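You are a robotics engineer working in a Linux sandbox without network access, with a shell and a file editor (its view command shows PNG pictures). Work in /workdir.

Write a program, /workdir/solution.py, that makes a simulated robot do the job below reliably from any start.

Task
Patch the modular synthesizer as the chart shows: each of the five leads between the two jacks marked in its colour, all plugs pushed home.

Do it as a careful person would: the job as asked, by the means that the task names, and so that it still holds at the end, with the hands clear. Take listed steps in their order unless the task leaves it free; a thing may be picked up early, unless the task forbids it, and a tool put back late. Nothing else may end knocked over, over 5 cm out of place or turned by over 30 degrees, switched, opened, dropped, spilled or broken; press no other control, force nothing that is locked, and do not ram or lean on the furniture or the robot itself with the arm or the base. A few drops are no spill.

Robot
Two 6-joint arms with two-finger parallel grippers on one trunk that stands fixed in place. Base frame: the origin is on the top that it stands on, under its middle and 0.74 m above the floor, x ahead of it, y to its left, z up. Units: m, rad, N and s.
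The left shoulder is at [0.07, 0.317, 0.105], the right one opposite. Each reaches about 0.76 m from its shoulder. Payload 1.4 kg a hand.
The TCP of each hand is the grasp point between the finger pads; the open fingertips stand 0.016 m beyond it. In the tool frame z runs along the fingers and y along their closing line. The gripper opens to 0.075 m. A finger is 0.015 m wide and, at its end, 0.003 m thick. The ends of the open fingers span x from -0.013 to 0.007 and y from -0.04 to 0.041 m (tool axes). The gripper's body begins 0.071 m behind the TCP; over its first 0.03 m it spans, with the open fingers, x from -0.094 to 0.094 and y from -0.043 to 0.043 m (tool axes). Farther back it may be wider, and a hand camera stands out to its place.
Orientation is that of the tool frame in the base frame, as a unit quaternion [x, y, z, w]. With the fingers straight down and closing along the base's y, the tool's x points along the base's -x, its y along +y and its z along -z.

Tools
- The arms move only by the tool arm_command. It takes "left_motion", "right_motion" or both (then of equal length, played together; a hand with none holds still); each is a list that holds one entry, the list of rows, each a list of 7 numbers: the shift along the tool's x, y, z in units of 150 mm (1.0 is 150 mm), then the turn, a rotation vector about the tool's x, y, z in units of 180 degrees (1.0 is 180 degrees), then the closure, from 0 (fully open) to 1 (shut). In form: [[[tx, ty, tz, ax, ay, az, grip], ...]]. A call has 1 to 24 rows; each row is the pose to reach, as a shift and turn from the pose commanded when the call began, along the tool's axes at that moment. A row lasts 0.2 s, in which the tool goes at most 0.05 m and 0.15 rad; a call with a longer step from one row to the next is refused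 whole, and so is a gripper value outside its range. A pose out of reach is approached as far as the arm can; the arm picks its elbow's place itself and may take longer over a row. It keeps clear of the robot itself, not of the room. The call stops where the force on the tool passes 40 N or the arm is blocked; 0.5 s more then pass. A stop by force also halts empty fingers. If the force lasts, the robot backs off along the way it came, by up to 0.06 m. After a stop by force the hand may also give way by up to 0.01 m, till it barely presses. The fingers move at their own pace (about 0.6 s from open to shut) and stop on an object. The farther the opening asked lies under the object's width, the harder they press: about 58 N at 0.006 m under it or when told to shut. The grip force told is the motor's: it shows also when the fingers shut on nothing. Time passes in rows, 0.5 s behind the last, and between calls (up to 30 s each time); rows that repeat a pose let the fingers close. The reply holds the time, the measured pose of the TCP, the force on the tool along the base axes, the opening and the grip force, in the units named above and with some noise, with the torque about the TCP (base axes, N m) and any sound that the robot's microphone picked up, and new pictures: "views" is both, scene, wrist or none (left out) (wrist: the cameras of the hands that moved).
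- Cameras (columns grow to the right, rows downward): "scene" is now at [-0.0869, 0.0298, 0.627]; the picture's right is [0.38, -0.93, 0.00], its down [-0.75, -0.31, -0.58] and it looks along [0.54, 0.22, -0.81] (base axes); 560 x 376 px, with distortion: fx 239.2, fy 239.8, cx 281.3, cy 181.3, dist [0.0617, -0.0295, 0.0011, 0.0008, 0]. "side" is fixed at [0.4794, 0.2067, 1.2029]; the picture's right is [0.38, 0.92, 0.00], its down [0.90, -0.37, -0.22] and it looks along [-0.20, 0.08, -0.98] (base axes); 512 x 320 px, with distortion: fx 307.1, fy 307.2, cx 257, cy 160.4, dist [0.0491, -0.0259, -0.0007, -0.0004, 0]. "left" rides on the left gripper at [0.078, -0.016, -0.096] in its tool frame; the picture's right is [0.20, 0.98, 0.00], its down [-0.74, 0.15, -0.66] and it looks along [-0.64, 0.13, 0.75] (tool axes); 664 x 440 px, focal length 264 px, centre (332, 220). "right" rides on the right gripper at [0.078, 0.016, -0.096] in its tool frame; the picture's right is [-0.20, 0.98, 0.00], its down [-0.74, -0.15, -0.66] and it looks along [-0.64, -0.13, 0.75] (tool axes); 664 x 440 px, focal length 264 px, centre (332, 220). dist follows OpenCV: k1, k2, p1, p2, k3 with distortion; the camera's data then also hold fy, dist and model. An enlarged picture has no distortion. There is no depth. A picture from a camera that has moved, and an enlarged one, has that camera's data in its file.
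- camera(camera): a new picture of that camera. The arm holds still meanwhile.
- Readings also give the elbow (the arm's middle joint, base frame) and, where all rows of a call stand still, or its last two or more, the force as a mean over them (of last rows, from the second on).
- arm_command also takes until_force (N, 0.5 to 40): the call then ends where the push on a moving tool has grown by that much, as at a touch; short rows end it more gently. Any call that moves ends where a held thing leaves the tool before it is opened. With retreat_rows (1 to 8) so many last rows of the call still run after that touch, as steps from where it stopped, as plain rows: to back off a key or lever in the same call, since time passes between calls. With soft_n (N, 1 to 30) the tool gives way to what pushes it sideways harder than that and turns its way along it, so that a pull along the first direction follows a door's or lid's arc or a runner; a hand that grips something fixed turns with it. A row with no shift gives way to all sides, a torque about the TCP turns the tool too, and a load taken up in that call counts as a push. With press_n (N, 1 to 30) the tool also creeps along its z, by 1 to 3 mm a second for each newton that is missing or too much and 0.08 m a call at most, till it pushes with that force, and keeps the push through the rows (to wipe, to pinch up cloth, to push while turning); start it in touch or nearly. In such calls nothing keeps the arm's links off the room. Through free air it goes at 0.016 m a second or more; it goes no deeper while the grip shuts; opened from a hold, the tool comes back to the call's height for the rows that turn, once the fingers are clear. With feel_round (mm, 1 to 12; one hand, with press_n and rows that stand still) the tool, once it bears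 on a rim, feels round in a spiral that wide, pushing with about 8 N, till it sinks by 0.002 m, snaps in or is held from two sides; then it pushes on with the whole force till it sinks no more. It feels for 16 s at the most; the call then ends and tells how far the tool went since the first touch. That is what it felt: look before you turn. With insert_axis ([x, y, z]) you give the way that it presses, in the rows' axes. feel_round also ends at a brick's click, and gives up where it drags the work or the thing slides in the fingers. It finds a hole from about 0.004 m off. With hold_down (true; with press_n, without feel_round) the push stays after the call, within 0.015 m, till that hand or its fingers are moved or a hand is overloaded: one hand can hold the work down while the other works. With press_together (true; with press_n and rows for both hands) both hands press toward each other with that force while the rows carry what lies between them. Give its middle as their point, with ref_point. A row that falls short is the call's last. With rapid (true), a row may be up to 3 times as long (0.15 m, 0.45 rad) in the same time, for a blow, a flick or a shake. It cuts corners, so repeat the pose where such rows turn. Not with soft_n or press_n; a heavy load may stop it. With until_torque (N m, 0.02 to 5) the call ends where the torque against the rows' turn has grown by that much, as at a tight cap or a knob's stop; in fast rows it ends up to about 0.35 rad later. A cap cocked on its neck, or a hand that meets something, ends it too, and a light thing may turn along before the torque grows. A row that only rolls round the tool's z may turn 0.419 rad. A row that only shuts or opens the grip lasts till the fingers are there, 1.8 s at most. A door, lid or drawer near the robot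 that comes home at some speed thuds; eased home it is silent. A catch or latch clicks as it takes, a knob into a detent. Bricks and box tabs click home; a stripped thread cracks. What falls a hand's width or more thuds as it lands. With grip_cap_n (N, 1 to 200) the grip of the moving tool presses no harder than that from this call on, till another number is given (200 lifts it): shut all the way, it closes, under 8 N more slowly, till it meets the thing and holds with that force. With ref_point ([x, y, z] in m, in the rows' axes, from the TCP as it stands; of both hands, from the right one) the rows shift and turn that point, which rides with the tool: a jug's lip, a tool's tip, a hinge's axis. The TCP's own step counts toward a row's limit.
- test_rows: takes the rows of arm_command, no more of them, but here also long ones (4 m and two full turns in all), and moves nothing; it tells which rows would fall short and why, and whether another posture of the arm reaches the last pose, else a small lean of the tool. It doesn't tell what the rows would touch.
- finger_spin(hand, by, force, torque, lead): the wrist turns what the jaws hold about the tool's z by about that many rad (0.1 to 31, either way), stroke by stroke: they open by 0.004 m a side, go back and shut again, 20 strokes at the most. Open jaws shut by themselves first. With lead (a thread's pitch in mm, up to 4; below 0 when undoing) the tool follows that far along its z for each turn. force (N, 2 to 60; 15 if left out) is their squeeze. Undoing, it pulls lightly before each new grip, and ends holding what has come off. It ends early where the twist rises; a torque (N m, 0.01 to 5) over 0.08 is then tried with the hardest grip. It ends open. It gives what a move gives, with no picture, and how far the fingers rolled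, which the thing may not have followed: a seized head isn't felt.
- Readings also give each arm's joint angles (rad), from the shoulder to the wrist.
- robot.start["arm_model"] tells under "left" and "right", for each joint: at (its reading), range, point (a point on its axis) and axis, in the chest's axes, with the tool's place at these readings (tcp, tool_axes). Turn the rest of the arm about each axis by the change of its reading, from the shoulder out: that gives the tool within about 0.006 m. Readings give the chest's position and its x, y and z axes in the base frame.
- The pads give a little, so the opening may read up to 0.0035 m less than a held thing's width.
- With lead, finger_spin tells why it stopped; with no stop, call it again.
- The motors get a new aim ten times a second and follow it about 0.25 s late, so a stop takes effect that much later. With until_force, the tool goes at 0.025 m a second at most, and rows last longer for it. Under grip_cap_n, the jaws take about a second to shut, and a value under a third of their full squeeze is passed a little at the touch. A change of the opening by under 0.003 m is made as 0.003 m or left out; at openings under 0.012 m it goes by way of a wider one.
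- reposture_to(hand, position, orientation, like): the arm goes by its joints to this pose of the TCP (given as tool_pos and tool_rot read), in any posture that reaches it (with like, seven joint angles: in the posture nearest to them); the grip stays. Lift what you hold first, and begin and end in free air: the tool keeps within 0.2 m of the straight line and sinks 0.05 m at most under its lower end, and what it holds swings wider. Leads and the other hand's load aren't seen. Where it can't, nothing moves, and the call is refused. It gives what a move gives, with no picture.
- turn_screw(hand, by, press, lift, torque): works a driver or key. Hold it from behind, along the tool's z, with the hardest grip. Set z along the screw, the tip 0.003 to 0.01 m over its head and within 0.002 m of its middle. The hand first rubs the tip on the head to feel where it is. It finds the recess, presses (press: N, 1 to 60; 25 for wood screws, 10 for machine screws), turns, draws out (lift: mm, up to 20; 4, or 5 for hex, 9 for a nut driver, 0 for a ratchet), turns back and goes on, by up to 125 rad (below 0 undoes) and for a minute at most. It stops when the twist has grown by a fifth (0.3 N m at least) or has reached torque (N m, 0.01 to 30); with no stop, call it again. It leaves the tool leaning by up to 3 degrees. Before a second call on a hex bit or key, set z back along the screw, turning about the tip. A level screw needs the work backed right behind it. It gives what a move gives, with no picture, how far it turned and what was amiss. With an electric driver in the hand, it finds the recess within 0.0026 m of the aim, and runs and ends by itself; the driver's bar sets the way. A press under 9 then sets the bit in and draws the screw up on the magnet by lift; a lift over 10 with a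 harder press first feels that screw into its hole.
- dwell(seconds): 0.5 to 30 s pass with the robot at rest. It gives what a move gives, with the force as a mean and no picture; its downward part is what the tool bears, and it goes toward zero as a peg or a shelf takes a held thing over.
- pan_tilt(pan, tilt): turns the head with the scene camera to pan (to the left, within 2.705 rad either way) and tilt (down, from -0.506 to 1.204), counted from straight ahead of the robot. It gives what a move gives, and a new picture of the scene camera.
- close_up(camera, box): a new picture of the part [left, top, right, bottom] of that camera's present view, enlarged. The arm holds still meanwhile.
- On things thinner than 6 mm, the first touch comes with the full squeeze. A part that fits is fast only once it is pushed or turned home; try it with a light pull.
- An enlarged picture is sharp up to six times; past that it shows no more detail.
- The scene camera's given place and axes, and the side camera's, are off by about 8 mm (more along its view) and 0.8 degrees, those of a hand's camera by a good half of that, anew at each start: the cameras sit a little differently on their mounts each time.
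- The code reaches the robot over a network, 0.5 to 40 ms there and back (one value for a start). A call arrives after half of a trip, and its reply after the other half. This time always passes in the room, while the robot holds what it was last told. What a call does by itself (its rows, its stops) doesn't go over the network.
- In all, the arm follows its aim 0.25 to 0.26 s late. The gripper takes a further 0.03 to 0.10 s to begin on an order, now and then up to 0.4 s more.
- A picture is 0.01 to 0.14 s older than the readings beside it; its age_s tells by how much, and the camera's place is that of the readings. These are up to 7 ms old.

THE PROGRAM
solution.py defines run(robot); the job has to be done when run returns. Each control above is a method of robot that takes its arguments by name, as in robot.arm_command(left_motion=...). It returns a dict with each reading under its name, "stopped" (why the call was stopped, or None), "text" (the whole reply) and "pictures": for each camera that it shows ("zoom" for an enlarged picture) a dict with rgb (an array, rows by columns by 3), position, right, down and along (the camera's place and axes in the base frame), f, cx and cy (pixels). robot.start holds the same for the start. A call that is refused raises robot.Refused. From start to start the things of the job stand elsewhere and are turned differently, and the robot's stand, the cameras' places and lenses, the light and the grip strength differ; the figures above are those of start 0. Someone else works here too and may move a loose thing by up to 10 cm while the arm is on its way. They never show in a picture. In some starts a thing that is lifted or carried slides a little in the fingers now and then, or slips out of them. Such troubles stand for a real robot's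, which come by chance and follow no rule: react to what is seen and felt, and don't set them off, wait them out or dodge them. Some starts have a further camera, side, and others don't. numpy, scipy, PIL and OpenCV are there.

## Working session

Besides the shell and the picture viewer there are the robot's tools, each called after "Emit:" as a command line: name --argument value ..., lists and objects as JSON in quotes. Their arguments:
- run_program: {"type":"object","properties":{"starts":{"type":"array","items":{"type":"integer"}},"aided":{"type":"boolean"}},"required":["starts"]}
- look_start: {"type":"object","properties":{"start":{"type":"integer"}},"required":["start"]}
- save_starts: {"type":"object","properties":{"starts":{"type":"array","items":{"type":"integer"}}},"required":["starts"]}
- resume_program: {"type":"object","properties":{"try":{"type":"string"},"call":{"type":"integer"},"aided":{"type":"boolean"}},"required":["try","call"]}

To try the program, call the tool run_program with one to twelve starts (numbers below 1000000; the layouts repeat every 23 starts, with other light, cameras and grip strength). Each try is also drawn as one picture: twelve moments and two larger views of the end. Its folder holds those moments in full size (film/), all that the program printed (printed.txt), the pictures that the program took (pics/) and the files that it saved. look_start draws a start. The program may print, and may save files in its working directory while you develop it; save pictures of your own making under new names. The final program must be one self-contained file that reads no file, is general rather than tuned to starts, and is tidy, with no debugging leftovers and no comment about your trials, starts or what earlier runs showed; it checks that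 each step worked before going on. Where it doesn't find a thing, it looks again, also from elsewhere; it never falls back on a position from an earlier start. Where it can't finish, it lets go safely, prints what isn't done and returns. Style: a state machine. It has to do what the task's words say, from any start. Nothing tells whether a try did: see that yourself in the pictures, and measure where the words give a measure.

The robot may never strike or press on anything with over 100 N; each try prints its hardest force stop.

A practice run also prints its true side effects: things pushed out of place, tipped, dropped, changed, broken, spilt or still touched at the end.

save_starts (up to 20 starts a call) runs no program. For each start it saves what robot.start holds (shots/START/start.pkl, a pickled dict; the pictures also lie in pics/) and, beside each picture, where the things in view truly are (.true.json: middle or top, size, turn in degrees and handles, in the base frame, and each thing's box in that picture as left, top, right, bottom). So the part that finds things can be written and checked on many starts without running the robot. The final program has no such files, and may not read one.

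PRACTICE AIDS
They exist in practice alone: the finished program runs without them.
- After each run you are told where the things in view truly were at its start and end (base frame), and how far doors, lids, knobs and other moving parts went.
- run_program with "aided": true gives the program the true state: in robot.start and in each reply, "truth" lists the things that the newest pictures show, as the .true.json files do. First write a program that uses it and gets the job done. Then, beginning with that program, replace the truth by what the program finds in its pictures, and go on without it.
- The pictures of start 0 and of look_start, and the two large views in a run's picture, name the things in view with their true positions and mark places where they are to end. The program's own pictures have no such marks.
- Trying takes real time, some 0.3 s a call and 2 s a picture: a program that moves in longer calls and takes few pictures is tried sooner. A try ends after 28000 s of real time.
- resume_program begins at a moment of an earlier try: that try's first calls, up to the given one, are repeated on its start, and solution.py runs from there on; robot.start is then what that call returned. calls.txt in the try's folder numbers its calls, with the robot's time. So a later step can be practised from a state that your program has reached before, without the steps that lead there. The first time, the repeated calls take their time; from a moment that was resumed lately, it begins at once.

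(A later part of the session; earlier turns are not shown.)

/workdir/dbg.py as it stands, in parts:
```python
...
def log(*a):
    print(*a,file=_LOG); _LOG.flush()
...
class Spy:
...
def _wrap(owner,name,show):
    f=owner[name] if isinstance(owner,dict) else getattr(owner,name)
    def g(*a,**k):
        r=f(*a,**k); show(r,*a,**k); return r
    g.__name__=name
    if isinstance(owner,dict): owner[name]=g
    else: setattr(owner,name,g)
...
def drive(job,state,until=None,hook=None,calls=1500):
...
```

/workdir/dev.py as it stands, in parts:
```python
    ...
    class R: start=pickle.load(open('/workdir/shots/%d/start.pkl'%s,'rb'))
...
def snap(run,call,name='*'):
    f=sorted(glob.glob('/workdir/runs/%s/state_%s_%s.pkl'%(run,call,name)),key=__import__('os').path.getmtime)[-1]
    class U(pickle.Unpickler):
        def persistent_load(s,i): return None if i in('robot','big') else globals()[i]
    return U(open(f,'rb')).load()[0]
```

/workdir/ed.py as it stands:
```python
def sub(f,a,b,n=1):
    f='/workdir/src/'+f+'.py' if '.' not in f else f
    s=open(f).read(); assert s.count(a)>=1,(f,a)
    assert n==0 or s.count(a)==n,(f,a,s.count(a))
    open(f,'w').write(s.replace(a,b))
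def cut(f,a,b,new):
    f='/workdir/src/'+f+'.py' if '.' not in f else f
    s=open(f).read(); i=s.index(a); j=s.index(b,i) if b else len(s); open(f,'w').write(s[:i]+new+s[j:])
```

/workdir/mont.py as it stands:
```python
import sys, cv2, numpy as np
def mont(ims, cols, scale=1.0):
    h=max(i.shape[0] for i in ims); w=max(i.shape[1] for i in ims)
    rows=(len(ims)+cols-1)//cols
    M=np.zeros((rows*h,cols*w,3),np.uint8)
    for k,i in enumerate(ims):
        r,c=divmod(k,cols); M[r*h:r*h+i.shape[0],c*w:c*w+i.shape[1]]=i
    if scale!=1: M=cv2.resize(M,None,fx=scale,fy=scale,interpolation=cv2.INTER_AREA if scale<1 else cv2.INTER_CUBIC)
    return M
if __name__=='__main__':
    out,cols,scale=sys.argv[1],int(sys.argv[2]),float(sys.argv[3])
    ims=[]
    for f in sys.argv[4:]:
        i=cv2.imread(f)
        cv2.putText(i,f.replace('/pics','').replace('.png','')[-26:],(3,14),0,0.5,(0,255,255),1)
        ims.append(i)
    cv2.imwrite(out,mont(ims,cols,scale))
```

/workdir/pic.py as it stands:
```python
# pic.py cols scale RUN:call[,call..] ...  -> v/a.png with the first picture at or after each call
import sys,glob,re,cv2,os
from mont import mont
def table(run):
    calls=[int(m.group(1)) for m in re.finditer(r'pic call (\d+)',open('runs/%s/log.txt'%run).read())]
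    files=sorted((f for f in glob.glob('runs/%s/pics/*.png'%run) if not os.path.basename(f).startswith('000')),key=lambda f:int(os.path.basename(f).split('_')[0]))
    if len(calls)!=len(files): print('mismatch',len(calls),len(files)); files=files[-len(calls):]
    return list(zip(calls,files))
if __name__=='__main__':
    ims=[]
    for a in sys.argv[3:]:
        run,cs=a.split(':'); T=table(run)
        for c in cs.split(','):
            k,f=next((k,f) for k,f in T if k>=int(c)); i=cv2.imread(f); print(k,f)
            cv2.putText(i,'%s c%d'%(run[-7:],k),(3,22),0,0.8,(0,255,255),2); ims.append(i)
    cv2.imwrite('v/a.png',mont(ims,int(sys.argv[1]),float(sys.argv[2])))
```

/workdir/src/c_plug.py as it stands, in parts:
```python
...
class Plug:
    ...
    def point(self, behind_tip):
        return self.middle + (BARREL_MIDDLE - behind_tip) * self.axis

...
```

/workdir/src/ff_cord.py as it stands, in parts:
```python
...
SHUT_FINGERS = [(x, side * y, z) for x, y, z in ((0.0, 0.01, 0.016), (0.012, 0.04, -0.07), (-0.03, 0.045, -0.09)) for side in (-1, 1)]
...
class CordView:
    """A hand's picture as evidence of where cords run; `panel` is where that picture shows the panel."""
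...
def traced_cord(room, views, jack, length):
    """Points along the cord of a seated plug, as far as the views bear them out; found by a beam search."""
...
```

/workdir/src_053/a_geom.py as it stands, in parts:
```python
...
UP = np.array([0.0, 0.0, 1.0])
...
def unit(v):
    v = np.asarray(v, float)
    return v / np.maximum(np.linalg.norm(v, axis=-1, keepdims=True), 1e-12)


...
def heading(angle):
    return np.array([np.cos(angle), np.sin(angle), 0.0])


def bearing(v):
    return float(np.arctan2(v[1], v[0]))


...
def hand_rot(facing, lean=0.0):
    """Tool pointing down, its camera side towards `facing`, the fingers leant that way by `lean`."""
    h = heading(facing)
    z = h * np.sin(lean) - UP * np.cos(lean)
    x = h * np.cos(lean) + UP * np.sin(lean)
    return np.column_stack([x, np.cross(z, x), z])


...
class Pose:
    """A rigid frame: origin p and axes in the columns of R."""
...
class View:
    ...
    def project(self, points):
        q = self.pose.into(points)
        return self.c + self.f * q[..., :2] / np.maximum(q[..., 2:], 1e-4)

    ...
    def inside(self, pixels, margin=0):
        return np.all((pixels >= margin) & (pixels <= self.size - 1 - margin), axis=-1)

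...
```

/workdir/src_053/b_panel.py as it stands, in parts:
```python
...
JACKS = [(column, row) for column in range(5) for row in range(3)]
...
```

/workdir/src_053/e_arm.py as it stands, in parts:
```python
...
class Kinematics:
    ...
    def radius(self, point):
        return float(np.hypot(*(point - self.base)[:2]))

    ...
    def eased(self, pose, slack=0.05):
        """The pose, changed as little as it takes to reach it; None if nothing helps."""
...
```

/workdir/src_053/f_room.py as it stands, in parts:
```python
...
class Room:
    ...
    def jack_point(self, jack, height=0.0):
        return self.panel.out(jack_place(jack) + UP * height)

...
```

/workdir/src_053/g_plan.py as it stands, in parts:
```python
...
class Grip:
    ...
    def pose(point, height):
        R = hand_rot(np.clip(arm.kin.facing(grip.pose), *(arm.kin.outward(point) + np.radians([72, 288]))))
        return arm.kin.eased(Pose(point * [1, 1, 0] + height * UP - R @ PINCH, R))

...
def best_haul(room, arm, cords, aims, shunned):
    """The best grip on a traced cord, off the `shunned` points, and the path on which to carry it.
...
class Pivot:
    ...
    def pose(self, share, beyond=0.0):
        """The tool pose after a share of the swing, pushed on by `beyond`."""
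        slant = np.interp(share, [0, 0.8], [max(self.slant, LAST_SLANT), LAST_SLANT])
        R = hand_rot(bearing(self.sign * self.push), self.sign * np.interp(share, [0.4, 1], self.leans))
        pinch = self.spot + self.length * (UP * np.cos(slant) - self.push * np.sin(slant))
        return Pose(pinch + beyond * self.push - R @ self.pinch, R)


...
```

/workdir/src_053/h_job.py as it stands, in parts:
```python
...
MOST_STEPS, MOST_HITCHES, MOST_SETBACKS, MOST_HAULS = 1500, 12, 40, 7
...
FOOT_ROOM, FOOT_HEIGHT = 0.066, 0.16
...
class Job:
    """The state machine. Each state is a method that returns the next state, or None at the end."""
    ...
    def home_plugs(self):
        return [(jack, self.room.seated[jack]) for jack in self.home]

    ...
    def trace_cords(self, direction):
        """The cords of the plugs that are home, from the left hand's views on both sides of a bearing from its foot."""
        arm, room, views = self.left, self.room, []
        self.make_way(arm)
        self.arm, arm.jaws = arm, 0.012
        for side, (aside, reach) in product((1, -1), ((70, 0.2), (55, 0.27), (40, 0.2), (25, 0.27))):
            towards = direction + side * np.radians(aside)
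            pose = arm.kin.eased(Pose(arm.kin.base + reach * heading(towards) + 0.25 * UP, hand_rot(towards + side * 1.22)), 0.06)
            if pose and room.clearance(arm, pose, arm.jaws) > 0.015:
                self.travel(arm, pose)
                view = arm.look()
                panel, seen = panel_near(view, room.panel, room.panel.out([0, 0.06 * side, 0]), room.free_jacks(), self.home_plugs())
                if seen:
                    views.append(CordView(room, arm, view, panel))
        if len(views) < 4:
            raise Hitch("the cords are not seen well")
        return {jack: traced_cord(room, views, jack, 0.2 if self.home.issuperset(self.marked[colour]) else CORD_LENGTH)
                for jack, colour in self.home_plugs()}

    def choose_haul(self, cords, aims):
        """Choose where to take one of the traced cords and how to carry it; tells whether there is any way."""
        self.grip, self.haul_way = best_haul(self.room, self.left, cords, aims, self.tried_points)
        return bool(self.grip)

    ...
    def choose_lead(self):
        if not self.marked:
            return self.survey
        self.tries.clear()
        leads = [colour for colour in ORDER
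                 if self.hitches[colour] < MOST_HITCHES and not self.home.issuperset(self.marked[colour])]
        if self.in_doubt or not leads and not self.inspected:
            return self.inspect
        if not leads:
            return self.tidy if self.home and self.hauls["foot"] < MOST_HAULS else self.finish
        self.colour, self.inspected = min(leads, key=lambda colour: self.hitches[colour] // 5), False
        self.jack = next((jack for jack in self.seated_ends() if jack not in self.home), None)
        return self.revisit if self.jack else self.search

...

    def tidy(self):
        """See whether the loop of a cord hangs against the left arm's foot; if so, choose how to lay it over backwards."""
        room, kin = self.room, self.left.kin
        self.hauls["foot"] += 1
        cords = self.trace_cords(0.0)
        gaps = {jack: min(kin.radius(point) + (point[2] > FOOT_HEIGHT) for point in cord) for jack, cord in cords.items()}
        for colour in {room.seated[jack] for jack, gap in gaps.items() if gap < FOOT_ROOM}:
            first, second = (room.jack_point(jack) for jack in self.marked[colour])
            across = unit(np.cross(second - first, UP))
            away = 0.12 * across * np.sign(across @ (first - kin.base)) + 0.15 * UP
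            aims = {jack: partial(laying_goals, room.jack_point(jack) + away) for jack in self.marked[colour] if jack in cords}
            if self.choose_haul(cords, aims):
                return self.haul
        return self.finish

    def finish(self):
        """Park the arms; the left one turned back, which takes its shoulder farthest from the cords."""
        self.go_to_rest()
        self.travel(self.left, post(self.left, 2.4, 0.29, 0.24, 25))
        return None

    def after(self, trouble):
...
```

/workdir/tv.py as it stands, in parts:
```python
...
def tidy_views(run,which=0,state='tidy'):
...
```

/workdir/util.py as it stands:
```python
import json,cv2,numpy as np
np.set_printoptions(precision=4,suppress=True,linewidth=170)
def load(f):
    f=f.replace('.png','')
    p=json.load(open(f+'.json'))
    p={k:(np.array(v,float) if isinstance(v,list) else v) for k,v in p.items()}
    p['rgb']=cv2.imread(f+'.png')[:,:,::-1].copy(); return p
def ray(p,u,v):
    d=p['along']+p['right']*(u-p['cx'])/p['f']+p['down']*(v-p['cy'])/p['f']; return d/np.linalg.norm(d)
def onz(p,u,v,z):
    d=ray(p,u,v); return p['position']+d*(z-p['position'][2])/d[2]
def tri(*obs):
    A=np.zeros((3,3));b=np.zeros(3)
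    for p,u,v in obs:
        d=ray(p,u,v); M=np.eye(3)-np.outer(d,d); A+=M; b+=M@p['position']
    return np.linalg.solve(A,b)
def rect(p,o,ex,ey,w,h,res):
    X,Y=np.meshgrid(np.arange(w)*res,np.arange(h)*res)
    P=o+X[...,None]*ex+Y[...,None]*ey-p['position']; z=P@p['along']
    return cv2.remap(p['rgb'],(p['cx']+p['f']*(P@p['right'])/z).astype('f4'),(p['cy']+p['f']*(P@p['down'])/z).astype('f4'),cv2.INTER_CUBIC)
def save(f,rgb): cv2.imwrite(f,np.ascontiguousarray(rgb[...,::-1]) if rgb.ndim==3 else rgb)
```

View /workdir/v/a.png

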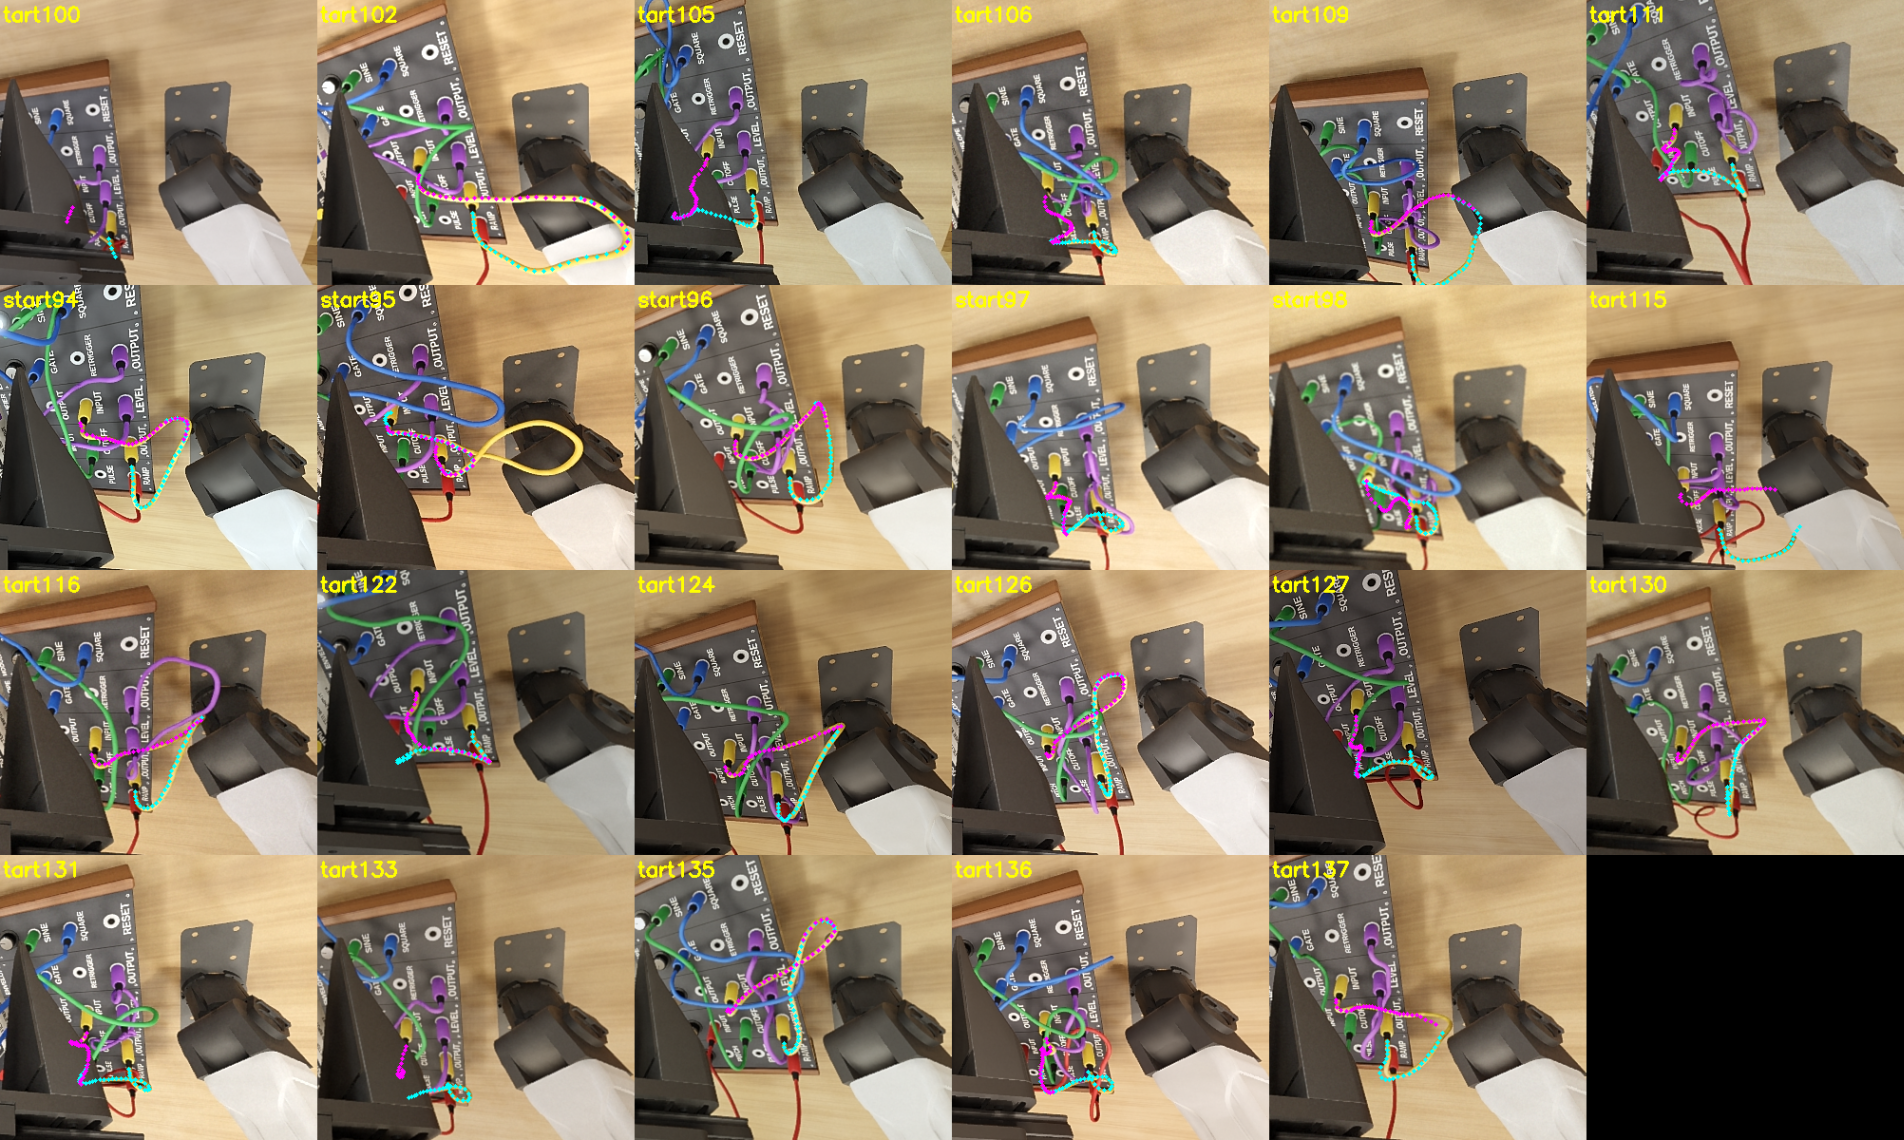

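```bash
cd /workdir && cat > t74.py <<'E'
from tv import *
C={}
for run in sys.argv[1:]:
    job,out=tidy_views(run,0); room=job.room; arm=job.left
    views=[CordView(room,arm,v,p) for v,p in out]
    C[run]={j:traced_cord(room,views,j,0.2) for j,c in job.home_plugs()}
pickle.dump(C,open('yc.pkl','wb'))
E
python3 t74.py 054_start115 054_start116 054_start124 054_start126 054_start130 054_start137 048_start94 048_start96 048_start102 048_start109
cat > t75.py <<'E'
from dev import *
C=pickle.load(open('yc.pkl','rb'))
for run,cords in C.items():
    call=[b for b in open('runs/%s/log.txt'%run).read().split('\n== ') if b.startswith('tidy')][0].split()[3]
    job=snap(run,call,'tidy'); room=job.room; arm=job.left; kin=arm.kin
    for only in (True,False):
        job=snap(run,call,'tidy'); room=job.room; arm=job.left; kin=arm.kin
        cs=cords
        if only:
            room.seated={j:c for j,c in room.seated.items() if c=='yellow'}; cs={j:c for j,c in cords.items() if j in room.seated}
        first, second = (room.jack_point(jack) for jack in job.marked['yellow'])
        across = unit(np.cross(second - first, UP))
        away = 0.12 * across * np.sign(across @ (first - kin.base)) + 0.15 * UP
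        for jack in job.marked['yellow']:
            t=time.time(); g,way=best_haul(room,arm,cs,{jack: partial(laying_goals, room.jack_point(jack) + away)},[])
            if g: print(run,only,jack,'n',len(cs[jack]),'k',np.argmin(np.linalg.norm(cs[jack]-g.point,axis=1)),g.point.round(3),'r%.3f'%kin.radius(g.point),g.pose.R[:,2].round(2),int(np.degrees(bearing(g.pose.R[:,0]))),g.gaps[0].__round__(3),'->',way[-1].p.round(3),'%.1fs'%(time.time()-t))
            else: print(run,only,jack,None,'%.1fs'%(time.time()-t))
E
python3 t75.py
```

```text
054_start115 True (1, 2) n 23 k 15 [0.101 0.382 0.13 ] r0.091 [ 0.28  0.32 -0.9 ] -151 0.014 -> [0.197 0.403 0.161] 0.6s
054_start115 True (2, 1) n 27 k 11 [0.167 0.324 0.093] r0.110 [ 0.12 -0.07 -0.99] 147 0.014 -> [0.227 0.332 0.147] 0.9s
054_start115 False (1, 2) n 23 k 15 [0.101 0.382 0.13 ] r0.091 [ 0.28  0.32 -0.9 ] -151 0.014 -> [0.197 0.403 0.161] 0.7s
054_start115 False (2, 1) None 3.8s
054_start116 True (1, 2) n 27 k 9 [0.147 0.323 0.135] r0.090 [ 0.39  0.18 -0.9 ] -134 0.014 -> [0.189 0.356 0.14 ] 1.7s
054_start116 True (2, 1) n 28 k 13 [0.162 0.297 0.09 ] r0.102 [ 0.15  0.27 -0.95] 175 0.014 -> [0.242 0.3   0.154] 1.1s
054_start116 False (1, 2) n 27 k 9 [0.147 0.323 0.135] r0.090 [ 0.39  0.18 -0.9 ] -134 0.014 -> [0.189 0.356 0.14 ] 1.9s
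054_start116 False (2, 1) None 4.2s
054_start124 True (1, 2) n 27 k 9 [0.15  0.31  0.142] r0.090 [ 0.45  0.15 -0.88] -122 0.014 -> [0.181 0.351 0.14 ] 1.6s
054_start124 True (2, 1) n 30 k 15 [0.161 0.286 0.072] r0.102 [ 0.    0.14 -0.99] 179 0.014 -> [0.247 0.305 0.161] 1.4s
054_start124 False (1, 2) n 27 k 9 [0.15  0.31  0.142] r0.090 [ 0.45  0.15 -0.88] -122 0.014 -> [0.181 0.351 0.14 ] 2.5s
054_start124 False (2, 1) n 30 k 9 [0.189 0.281 0.092] r0.131 [ 0.  0. -1.] 175 0.014 -> [0.229 0.291 0.14 ] 3.6s
054_start126 True (1, 2) n 34 k 25 [0.143 0.213 0.093] r0.121 [ 0.12 -0.07 -0.99] 60 0.014 -> [0.221 0.388 0.195] 0.5s
054_start126 True (2, 1) n 34 k 31 [0.135 0.204 0.082] r0.122 [ 0.27  0.06 -0.96] -166 0.014 -> [0.287 0.344 0.215] 0.1s
054_start126 False (1, 2) n 34 k 31 [0.12  0.209 0.072] r0.109 [ 0.47  0.29 -0.83] 159 0.014 -> [0.237 0.402 0.215] 0.7s
054_start126 False (2, 1) n 34 k 31 [0.135 0.204 0.082] r0.122 [ 0.4   0.09 -0.91] -166 0.014 -> [0.287 0.344 0.215] 0.2s
054_start130 True (1, 2) n 34 k 27 [0.153 0.261 0.105] r0.100 [ 0.  0. -1.] -144 0.014 -> [0.252 0.389 0.201] 0.5s
054_start130 True (2, 1) n 34 k 31 [0.148 0.257 0.105] r0.098 [ 0.  0. -1.] -153 0.014 -> [0.311 0.339 0.215] 0.1s
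054_start130 False (1, 2) n 34 k 27 [0.153 0.261 0.105] r0.100 [ 0.  0. -1.] -144 0.014 -> [0.252 0.389 0.201] 0.8s
054_start130 False (2, 1) n 34 k 31 [0.148 0.257 0.105] r0.098 [ 0.  0. -1.] -153 0.014 -> [0.311 0.339 0.215] 0.1s
054_start137 True (1, 2) n 25 k 15 [0.156 0.296 0.131] r0.096 [ 0.38  0.13 -0.91] -160 0.014 -> [0.214 0.295 0.161] 0.5s
054_start137 True (2, 1) n 29 k 13 [0.187 0.238 0.089] r0.141 [ 0.08 -0.12 -0.99] 123 0.014 -> [0.252 0.227 0.154] 1.3s
054_start137 False (1, 2) n 25 k 15 [0.156 0.296 0.131] r0.096 [ 0.38  0.13 -0.91] -160 0.014 -> [0.214 0.295 0.161] 0.6s
054_start137 False (2, 1) n 29 k 9 [0.197 0.223 0.105] r0.157 [ 0.24 -0.61 -0.76] 127 0.005 -> [0.239 0.218 0.14 ] 1.6s
048_start94 True (1, 2) n 34 k 9 [0.166 0.291 0.146] r0.107 [ 0.37 -0.21 -0.9 ] 130 0.014 -> [0.187 0.28  0.14 ] 2.0s
048_start94 True (2, 1) n 34 k 11 [0.185 0.238 0.1  ] r0.139 [ 0.  0. -1.] 120 0.014 -> [0.238 0.22  0.147] 3.0s
048_start94 False (1, 2) n 34 k 9 [0.166 0.291 0.146] r0.107 [ 0.37 -0.21 -0.9 ] 130 0.014 -> [0.187 0.28  0.14 ] 3.3s
048_start94 False (2, 1) n 34 k 13 [0.18  0.247 0.093] r0.131 [ 0.  0. -1.] 129 0.014 -> [0.244 0.225 0.154] 3.8s
048_start96 True (1, 2) None 3.7s
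048_start96 True (2, 1) n 34 k 15 [0.164 0.245 0.091] r0.118 [ 0.14  0.01 -0.99] -174 0.014 -> [0.248 0.26  0.161] 0.6s
048_start96 False (1, 2) None 4.4s
048_start96 False (2, 1) n 34 k 9 [0.184 0.243 0.12 ] r0.137 [ 0.08 -0.18 -0.98] 160 0.005 -> [0.23  0.247 0.14 ] 4.5s
048_start102 True (1, 2) None 2.6s
048_start102 True (2, 1) n 34 k 11 [0.164 0.239 0.148] r0.120 [ 0.4  -0.14 -0.9 ] -177 0.014 -> [0.224 0.26  0.147] 1.6s
048_start102 False (1, 2) None 3.1s
048_start102 False (2, 1) n 34 k 15 [0.14  0.24  0.145] r0.100 [ 0.39 -0.18 -0.9 ] 176 0.014 -> [0.235 0.27  0.16 ] 1.8s
048_start109 True (1, 2) n 34 k 15 [0.118 0.388 0.121] r0.106 [ 0.11  0.08 -0.99] -144 0.014 -> [0.208 0.413 0.161] 2.0s
048_start109 True (2, 1) n 31 k 13 [0.168 0.319 0.1  ] r0.109 [ 0.11  0.29 -0.95] -176 0.014 -> [0.242 0.346 0.154] 0.9s
048_start109 False (1, 2) n 34 k 15 [0.118 0.388 0.121] r0.106 [ 0.11  0.08 -0.99] -144 0.014 -> [0.208 0.413 0.161] 2.3s
048_start109 False (2, 1) n 31 k 9 [0.181 0.317 0.119] r0.122 [ 0.14  0.01 -0.99] -174 0.014 -> [0.228 0.338 0.141] 3.6s
```

```bash
cd /workdir && cat > t76.py <<'E'
from tv import *
job,out=tidy_views('054_start115',0); room=job.room; arm=job.left; kin=arm.kin; v=out[0][0]
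ring=np.array([kin.base+r*heading(np.radians(b))+z*UP for r in (0.05,) for b in range(-90,91,15) for z in (0.04,0.08,0.12)])
jk=np.array([room.jack_point(j,h) for j in JACKS for h in (0,0.08)])
def score(pose):
    v.pose=pose*arm.mount
    hull=cv2.convexHull(v.project(pose.out(SHUT_FINGERS)).astype(np.int32))
    def vis(P):
        u=v.project(P); return np.mean([v.inside(p,4) and cv2.pointPolygonTest(hull,(float(p[0]),float(p[1])),False)<0 for p in u])
    return vis(ring),vis(jk)
for side in (1,-1):
  for aside,reach in ((70, 0.2), (55, 0.27), (40, 0.2), (25, 0.27)):
    for f,roll,z in ((1.22,0,0.25),(1.11,0,0.25),(1.11,0,0.21),(1.11,0,0.17)):
        towards=side*np.radians(aside)
        p0=Pose(kin.base + reach * heading(towards) + z * UP, hand_rot(towards + side * f))
        pose=kin.eased(p0,0.06)
        print(side,aside,reach,f,z,pose and ('tilt %d shift %.2f'%(np.degrees(np.arccos(-pose.R[2,2])),np.linalg.norm(pose.p-p0.p)),np.round(score(pose),2)))
E
python3 t76.py; grep -n "def hand_rot" -A8 src/a_geom.py; python3 -c "
from dev import *
j=snap('054_start115',1298,'tidy'); print(j.left.kin.range)"
```

```text
1 70 0.2 1.22 0.25 ('tilt 27 shift 0.00', array([0.74, 0.9 ]))
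1 70 0.2 1.11 0.25 ('tilt 27 shift 0.00', array([0.87, 0.83]))
1 70 0.2 1.11 0.21 ('tilt 17 shift 0.00', array([0.95, 0.6 ]))
1 70 0.2 1.11 0.17 ('tilt 6 shift 0.00', array([1.  , 0.43]))
1 55 0.27 1.22 0.25 ('tilt 20 shift 0.00', array([0.31, 1.  ]))
1 55 0.27 1.11 0.25 ('tilt 20 shift 0.00', array([0.67, 0.93]))
1 55 0.27 1.11 0.21 ('tilt 12 shift 0.00', array([0.85, 0.87]))
1 55 0.27 1.11 0.17 ('tilt 3 shift 0.00', array([0.92, 0.73]))
1 40 0.2 1.22 0.25 ('tilt 26 shift 0.00', array([0.77, 0.93]))
1 40 0.2 1.11 0.25 ('tilt 27 shift 0.00', array([0.97, 0.87]))
1 40 0.2 1.11 0.21 ('tilt 17 shift 0.00', array([0.97, 0.7 ]))
1 40 0.2 1.11 0.17 ('tilt 6 shift 0.00', array([1.  , 0.53]))
1 25 0.27 1.22 0.25 ('tilt 20 shift 0.00', array([0.31, 0.97]))
1 25 0.27 1.11 0.25 ('tilt 21 shift 0.00', array([0.64, 0.93]))
1 25 0.27 1.11 0.21 ('tilt 12 shift 0.00', array([0.79, 0.87]))
1 25 0.27 1.11 0.17 ('tilt 3 shift 0.00', array([0.9, 0.8]))
-1 70 0.2 1.22 0.25 ('tilt 27 shift 0.00', array([1.  , 0.33]))
-1 70 0.2 1.11 0.25 ('tilt 27 shift 0.00', array([1.  , 0.13]))
-1 70 0.2 1.11 0.21 ('tilt 17 shift 0.00', array([1.  , 0.07]))
-1 70 0.2 1.11 0.17 ('tilt 6 shift 0.00', array([1., 0.]))
-1 55 0.27 1.22 0.25 ('tilt 21 shift 0.00', array([1. , 0.5]))
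-1 55 0.27 1.11 0.25 ('tilt 20 shift 0.00', array([1. , 0.3]))
-1 55 0.27 1.11 0.21 ('tilt 12 shift 0.00', array([1.  , 0.17]))
-1 55 0.27 1.11 0.17 ('tilt 3 shift 0.00', array([1.  , 0.13]))
-1 40 0.2 1.22 0.25 ('tilt 27 shift 0.00', array([1. , 0.5]))
-1 40 0.2 1.11 0.25 ('tilt 27 shift 0.00', array([1.  , 0.37]))
-1 40 0.2 1.11 0.21 ('tilt 17 shift 0.00', array([1.  , 0.33]))
-1 40 0.2 1.11 0.17 ('tilt 6 shift 0.00', array([1. , 0.2]))
-1 25 0.27 1.22 0.25 ('tilt 21 shift 0.00', array([1.  , 0.63]))
-1 25 0.27 1.11 0.25 ('tilt 20 shift 0.00', array([1.  , 0.53]))
-1 25 0.27 1.11 0.21 ('tilt 12 shift 0.00', array([1.  , 0.43]))
-1 25 0.27 1.11 0.17 ('tilt 3 shift 0.00', array([1. , 0.4]))
47:def hand_rot(facing, lean=0.0):
48-    """Tool pointing down, its camera side towards `facing`, the fingers leant that way by `lean`."""
49-    h = heading(facing)
50-    z = h * np.sin(lean) - UP * np.cos(lean)
51-    x = h * np.cos(lean) + UP * np.sin(lean)
52-    return np.column_stack([x, np.cross(z, x), z])
53-
54-
55-def turn_between(a, b):
[[-2.5831  3.0194]
 [-1.5359  2.0595]
 [ 0.0349  3.0543]
 [-1.5359  1.5359]
 [ 0.0349  3.1067]
 [-2.0595  2.0595]]
```

```bash
cd /workdir && cat > e2.py <<'E'
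exec(open('ed.py').read())
sub('h_job','hand_rot(towards + side * 1.22)), 0.06)','hand_rot(towards + side * 1.3 - 0.19)), 0.06)')
sub('h_job','''        if not leads:
            return self.tidy if self.home and self.hauls["foot"] < MOST_HAULS else self.finish
''','''        if self.home and (not leads or len(self.home) == 2) and self.hauls[len(self.home)] < MOST_HAULS:
            return self.tidy
        if not leads:
            return self.finish
''')
cut('h_job','    def tidy(self):','    def finish(self):','''    def tidy(self):
        """See whether the loop of a cord hangs against the left arm's foot; if so, choose how to lay it over backwards.

        The first loop gets more room, since the others will come to lie on it.
        """
        room, kin, stage, aims = self.room, self.left.kin, len(self.home), {}
        self.hauls[stage] += 1
        cords = self.trace_cords(0.0)
        near = {room.seated[jack] for jack, cord in cords.items() for k, point in enumerate(cord)
                if point[2] < FOOT_HEIGHT and kin.radius(point) < FOOT_ROOM + 0.025 * (stage == 2 and k > 18)}
        for jack in (jack for jack in cords if room.seated[jack] in near):
            first, second = (room.jack_point(end) for end in self.marked[room.seated[jack]])
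            across = unit(np.cross(second - first, UP))
            away = 0.12 * across * np.sign(across @ (first - kin.base)) + 0.15 * UP
            aims[jack] = partial(laying_goals, room.jack_point(jack) + away)
        if self.choose_haul(cords, aims):
            return self.haul
        self.hauls[stage] = MOST_HAULS
        return self.choose_lead

''')
E
python3 e2.py; cat ed.py; grep -n "def tidy" -A26 src/h_job.py | tail -8
cat > exp/yel.py <<'E'
def _c2(r,j,d):
    log('      middle',*['%s r%.3f at %s'%(k,min([j.left.kin.radius(p) for p in c[19:]]+[1]),c[min(30,len(c)-1)].round(3)) for k,c in r.items()])
_wrap(Job,'trace_cords',_c2)
def run(robot):
    job=Job(Spy(robot)); drive(job,job.survey,hook=peek,until=lambda j,n: j.hauls[2]>=5 and n!='haul' or sum(j.hitches.values())>=6 or len(j.home)>2,calls=700)
E
./build.sh yel
```

```text
def sub(f,a,b,n=1):
    f='/workdir/src/'+f+'.py' if '.' not in f else f
    s=open(f).read(); assert s.count(a)>=1,(f,a)
    assert n==0 or s.count(a)==n,(f,a,s.count(a))
    open(f,'w').write(s.replace(a,b))
def cut(f,a,b,new):
    f='/workdir/src/'+f+'.py' if '.' not in f else f
    s=open(f).read(); i=s.index(a); j=s.index(b,i) if b else len(s); open(f,'w').write(s[:i]+new+s[j:])
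781-
782-    def finish(self):
783-        """Park the arms; the left one turned back, which takes its shoulder farthest from the cords."""
784-        self.go_to_rest()
785-        self.travel(self.left, post(self.left, 2.4, 0.29, 0.24, 25))
786-        return None
787-
788-    def after(self, trouble):
```

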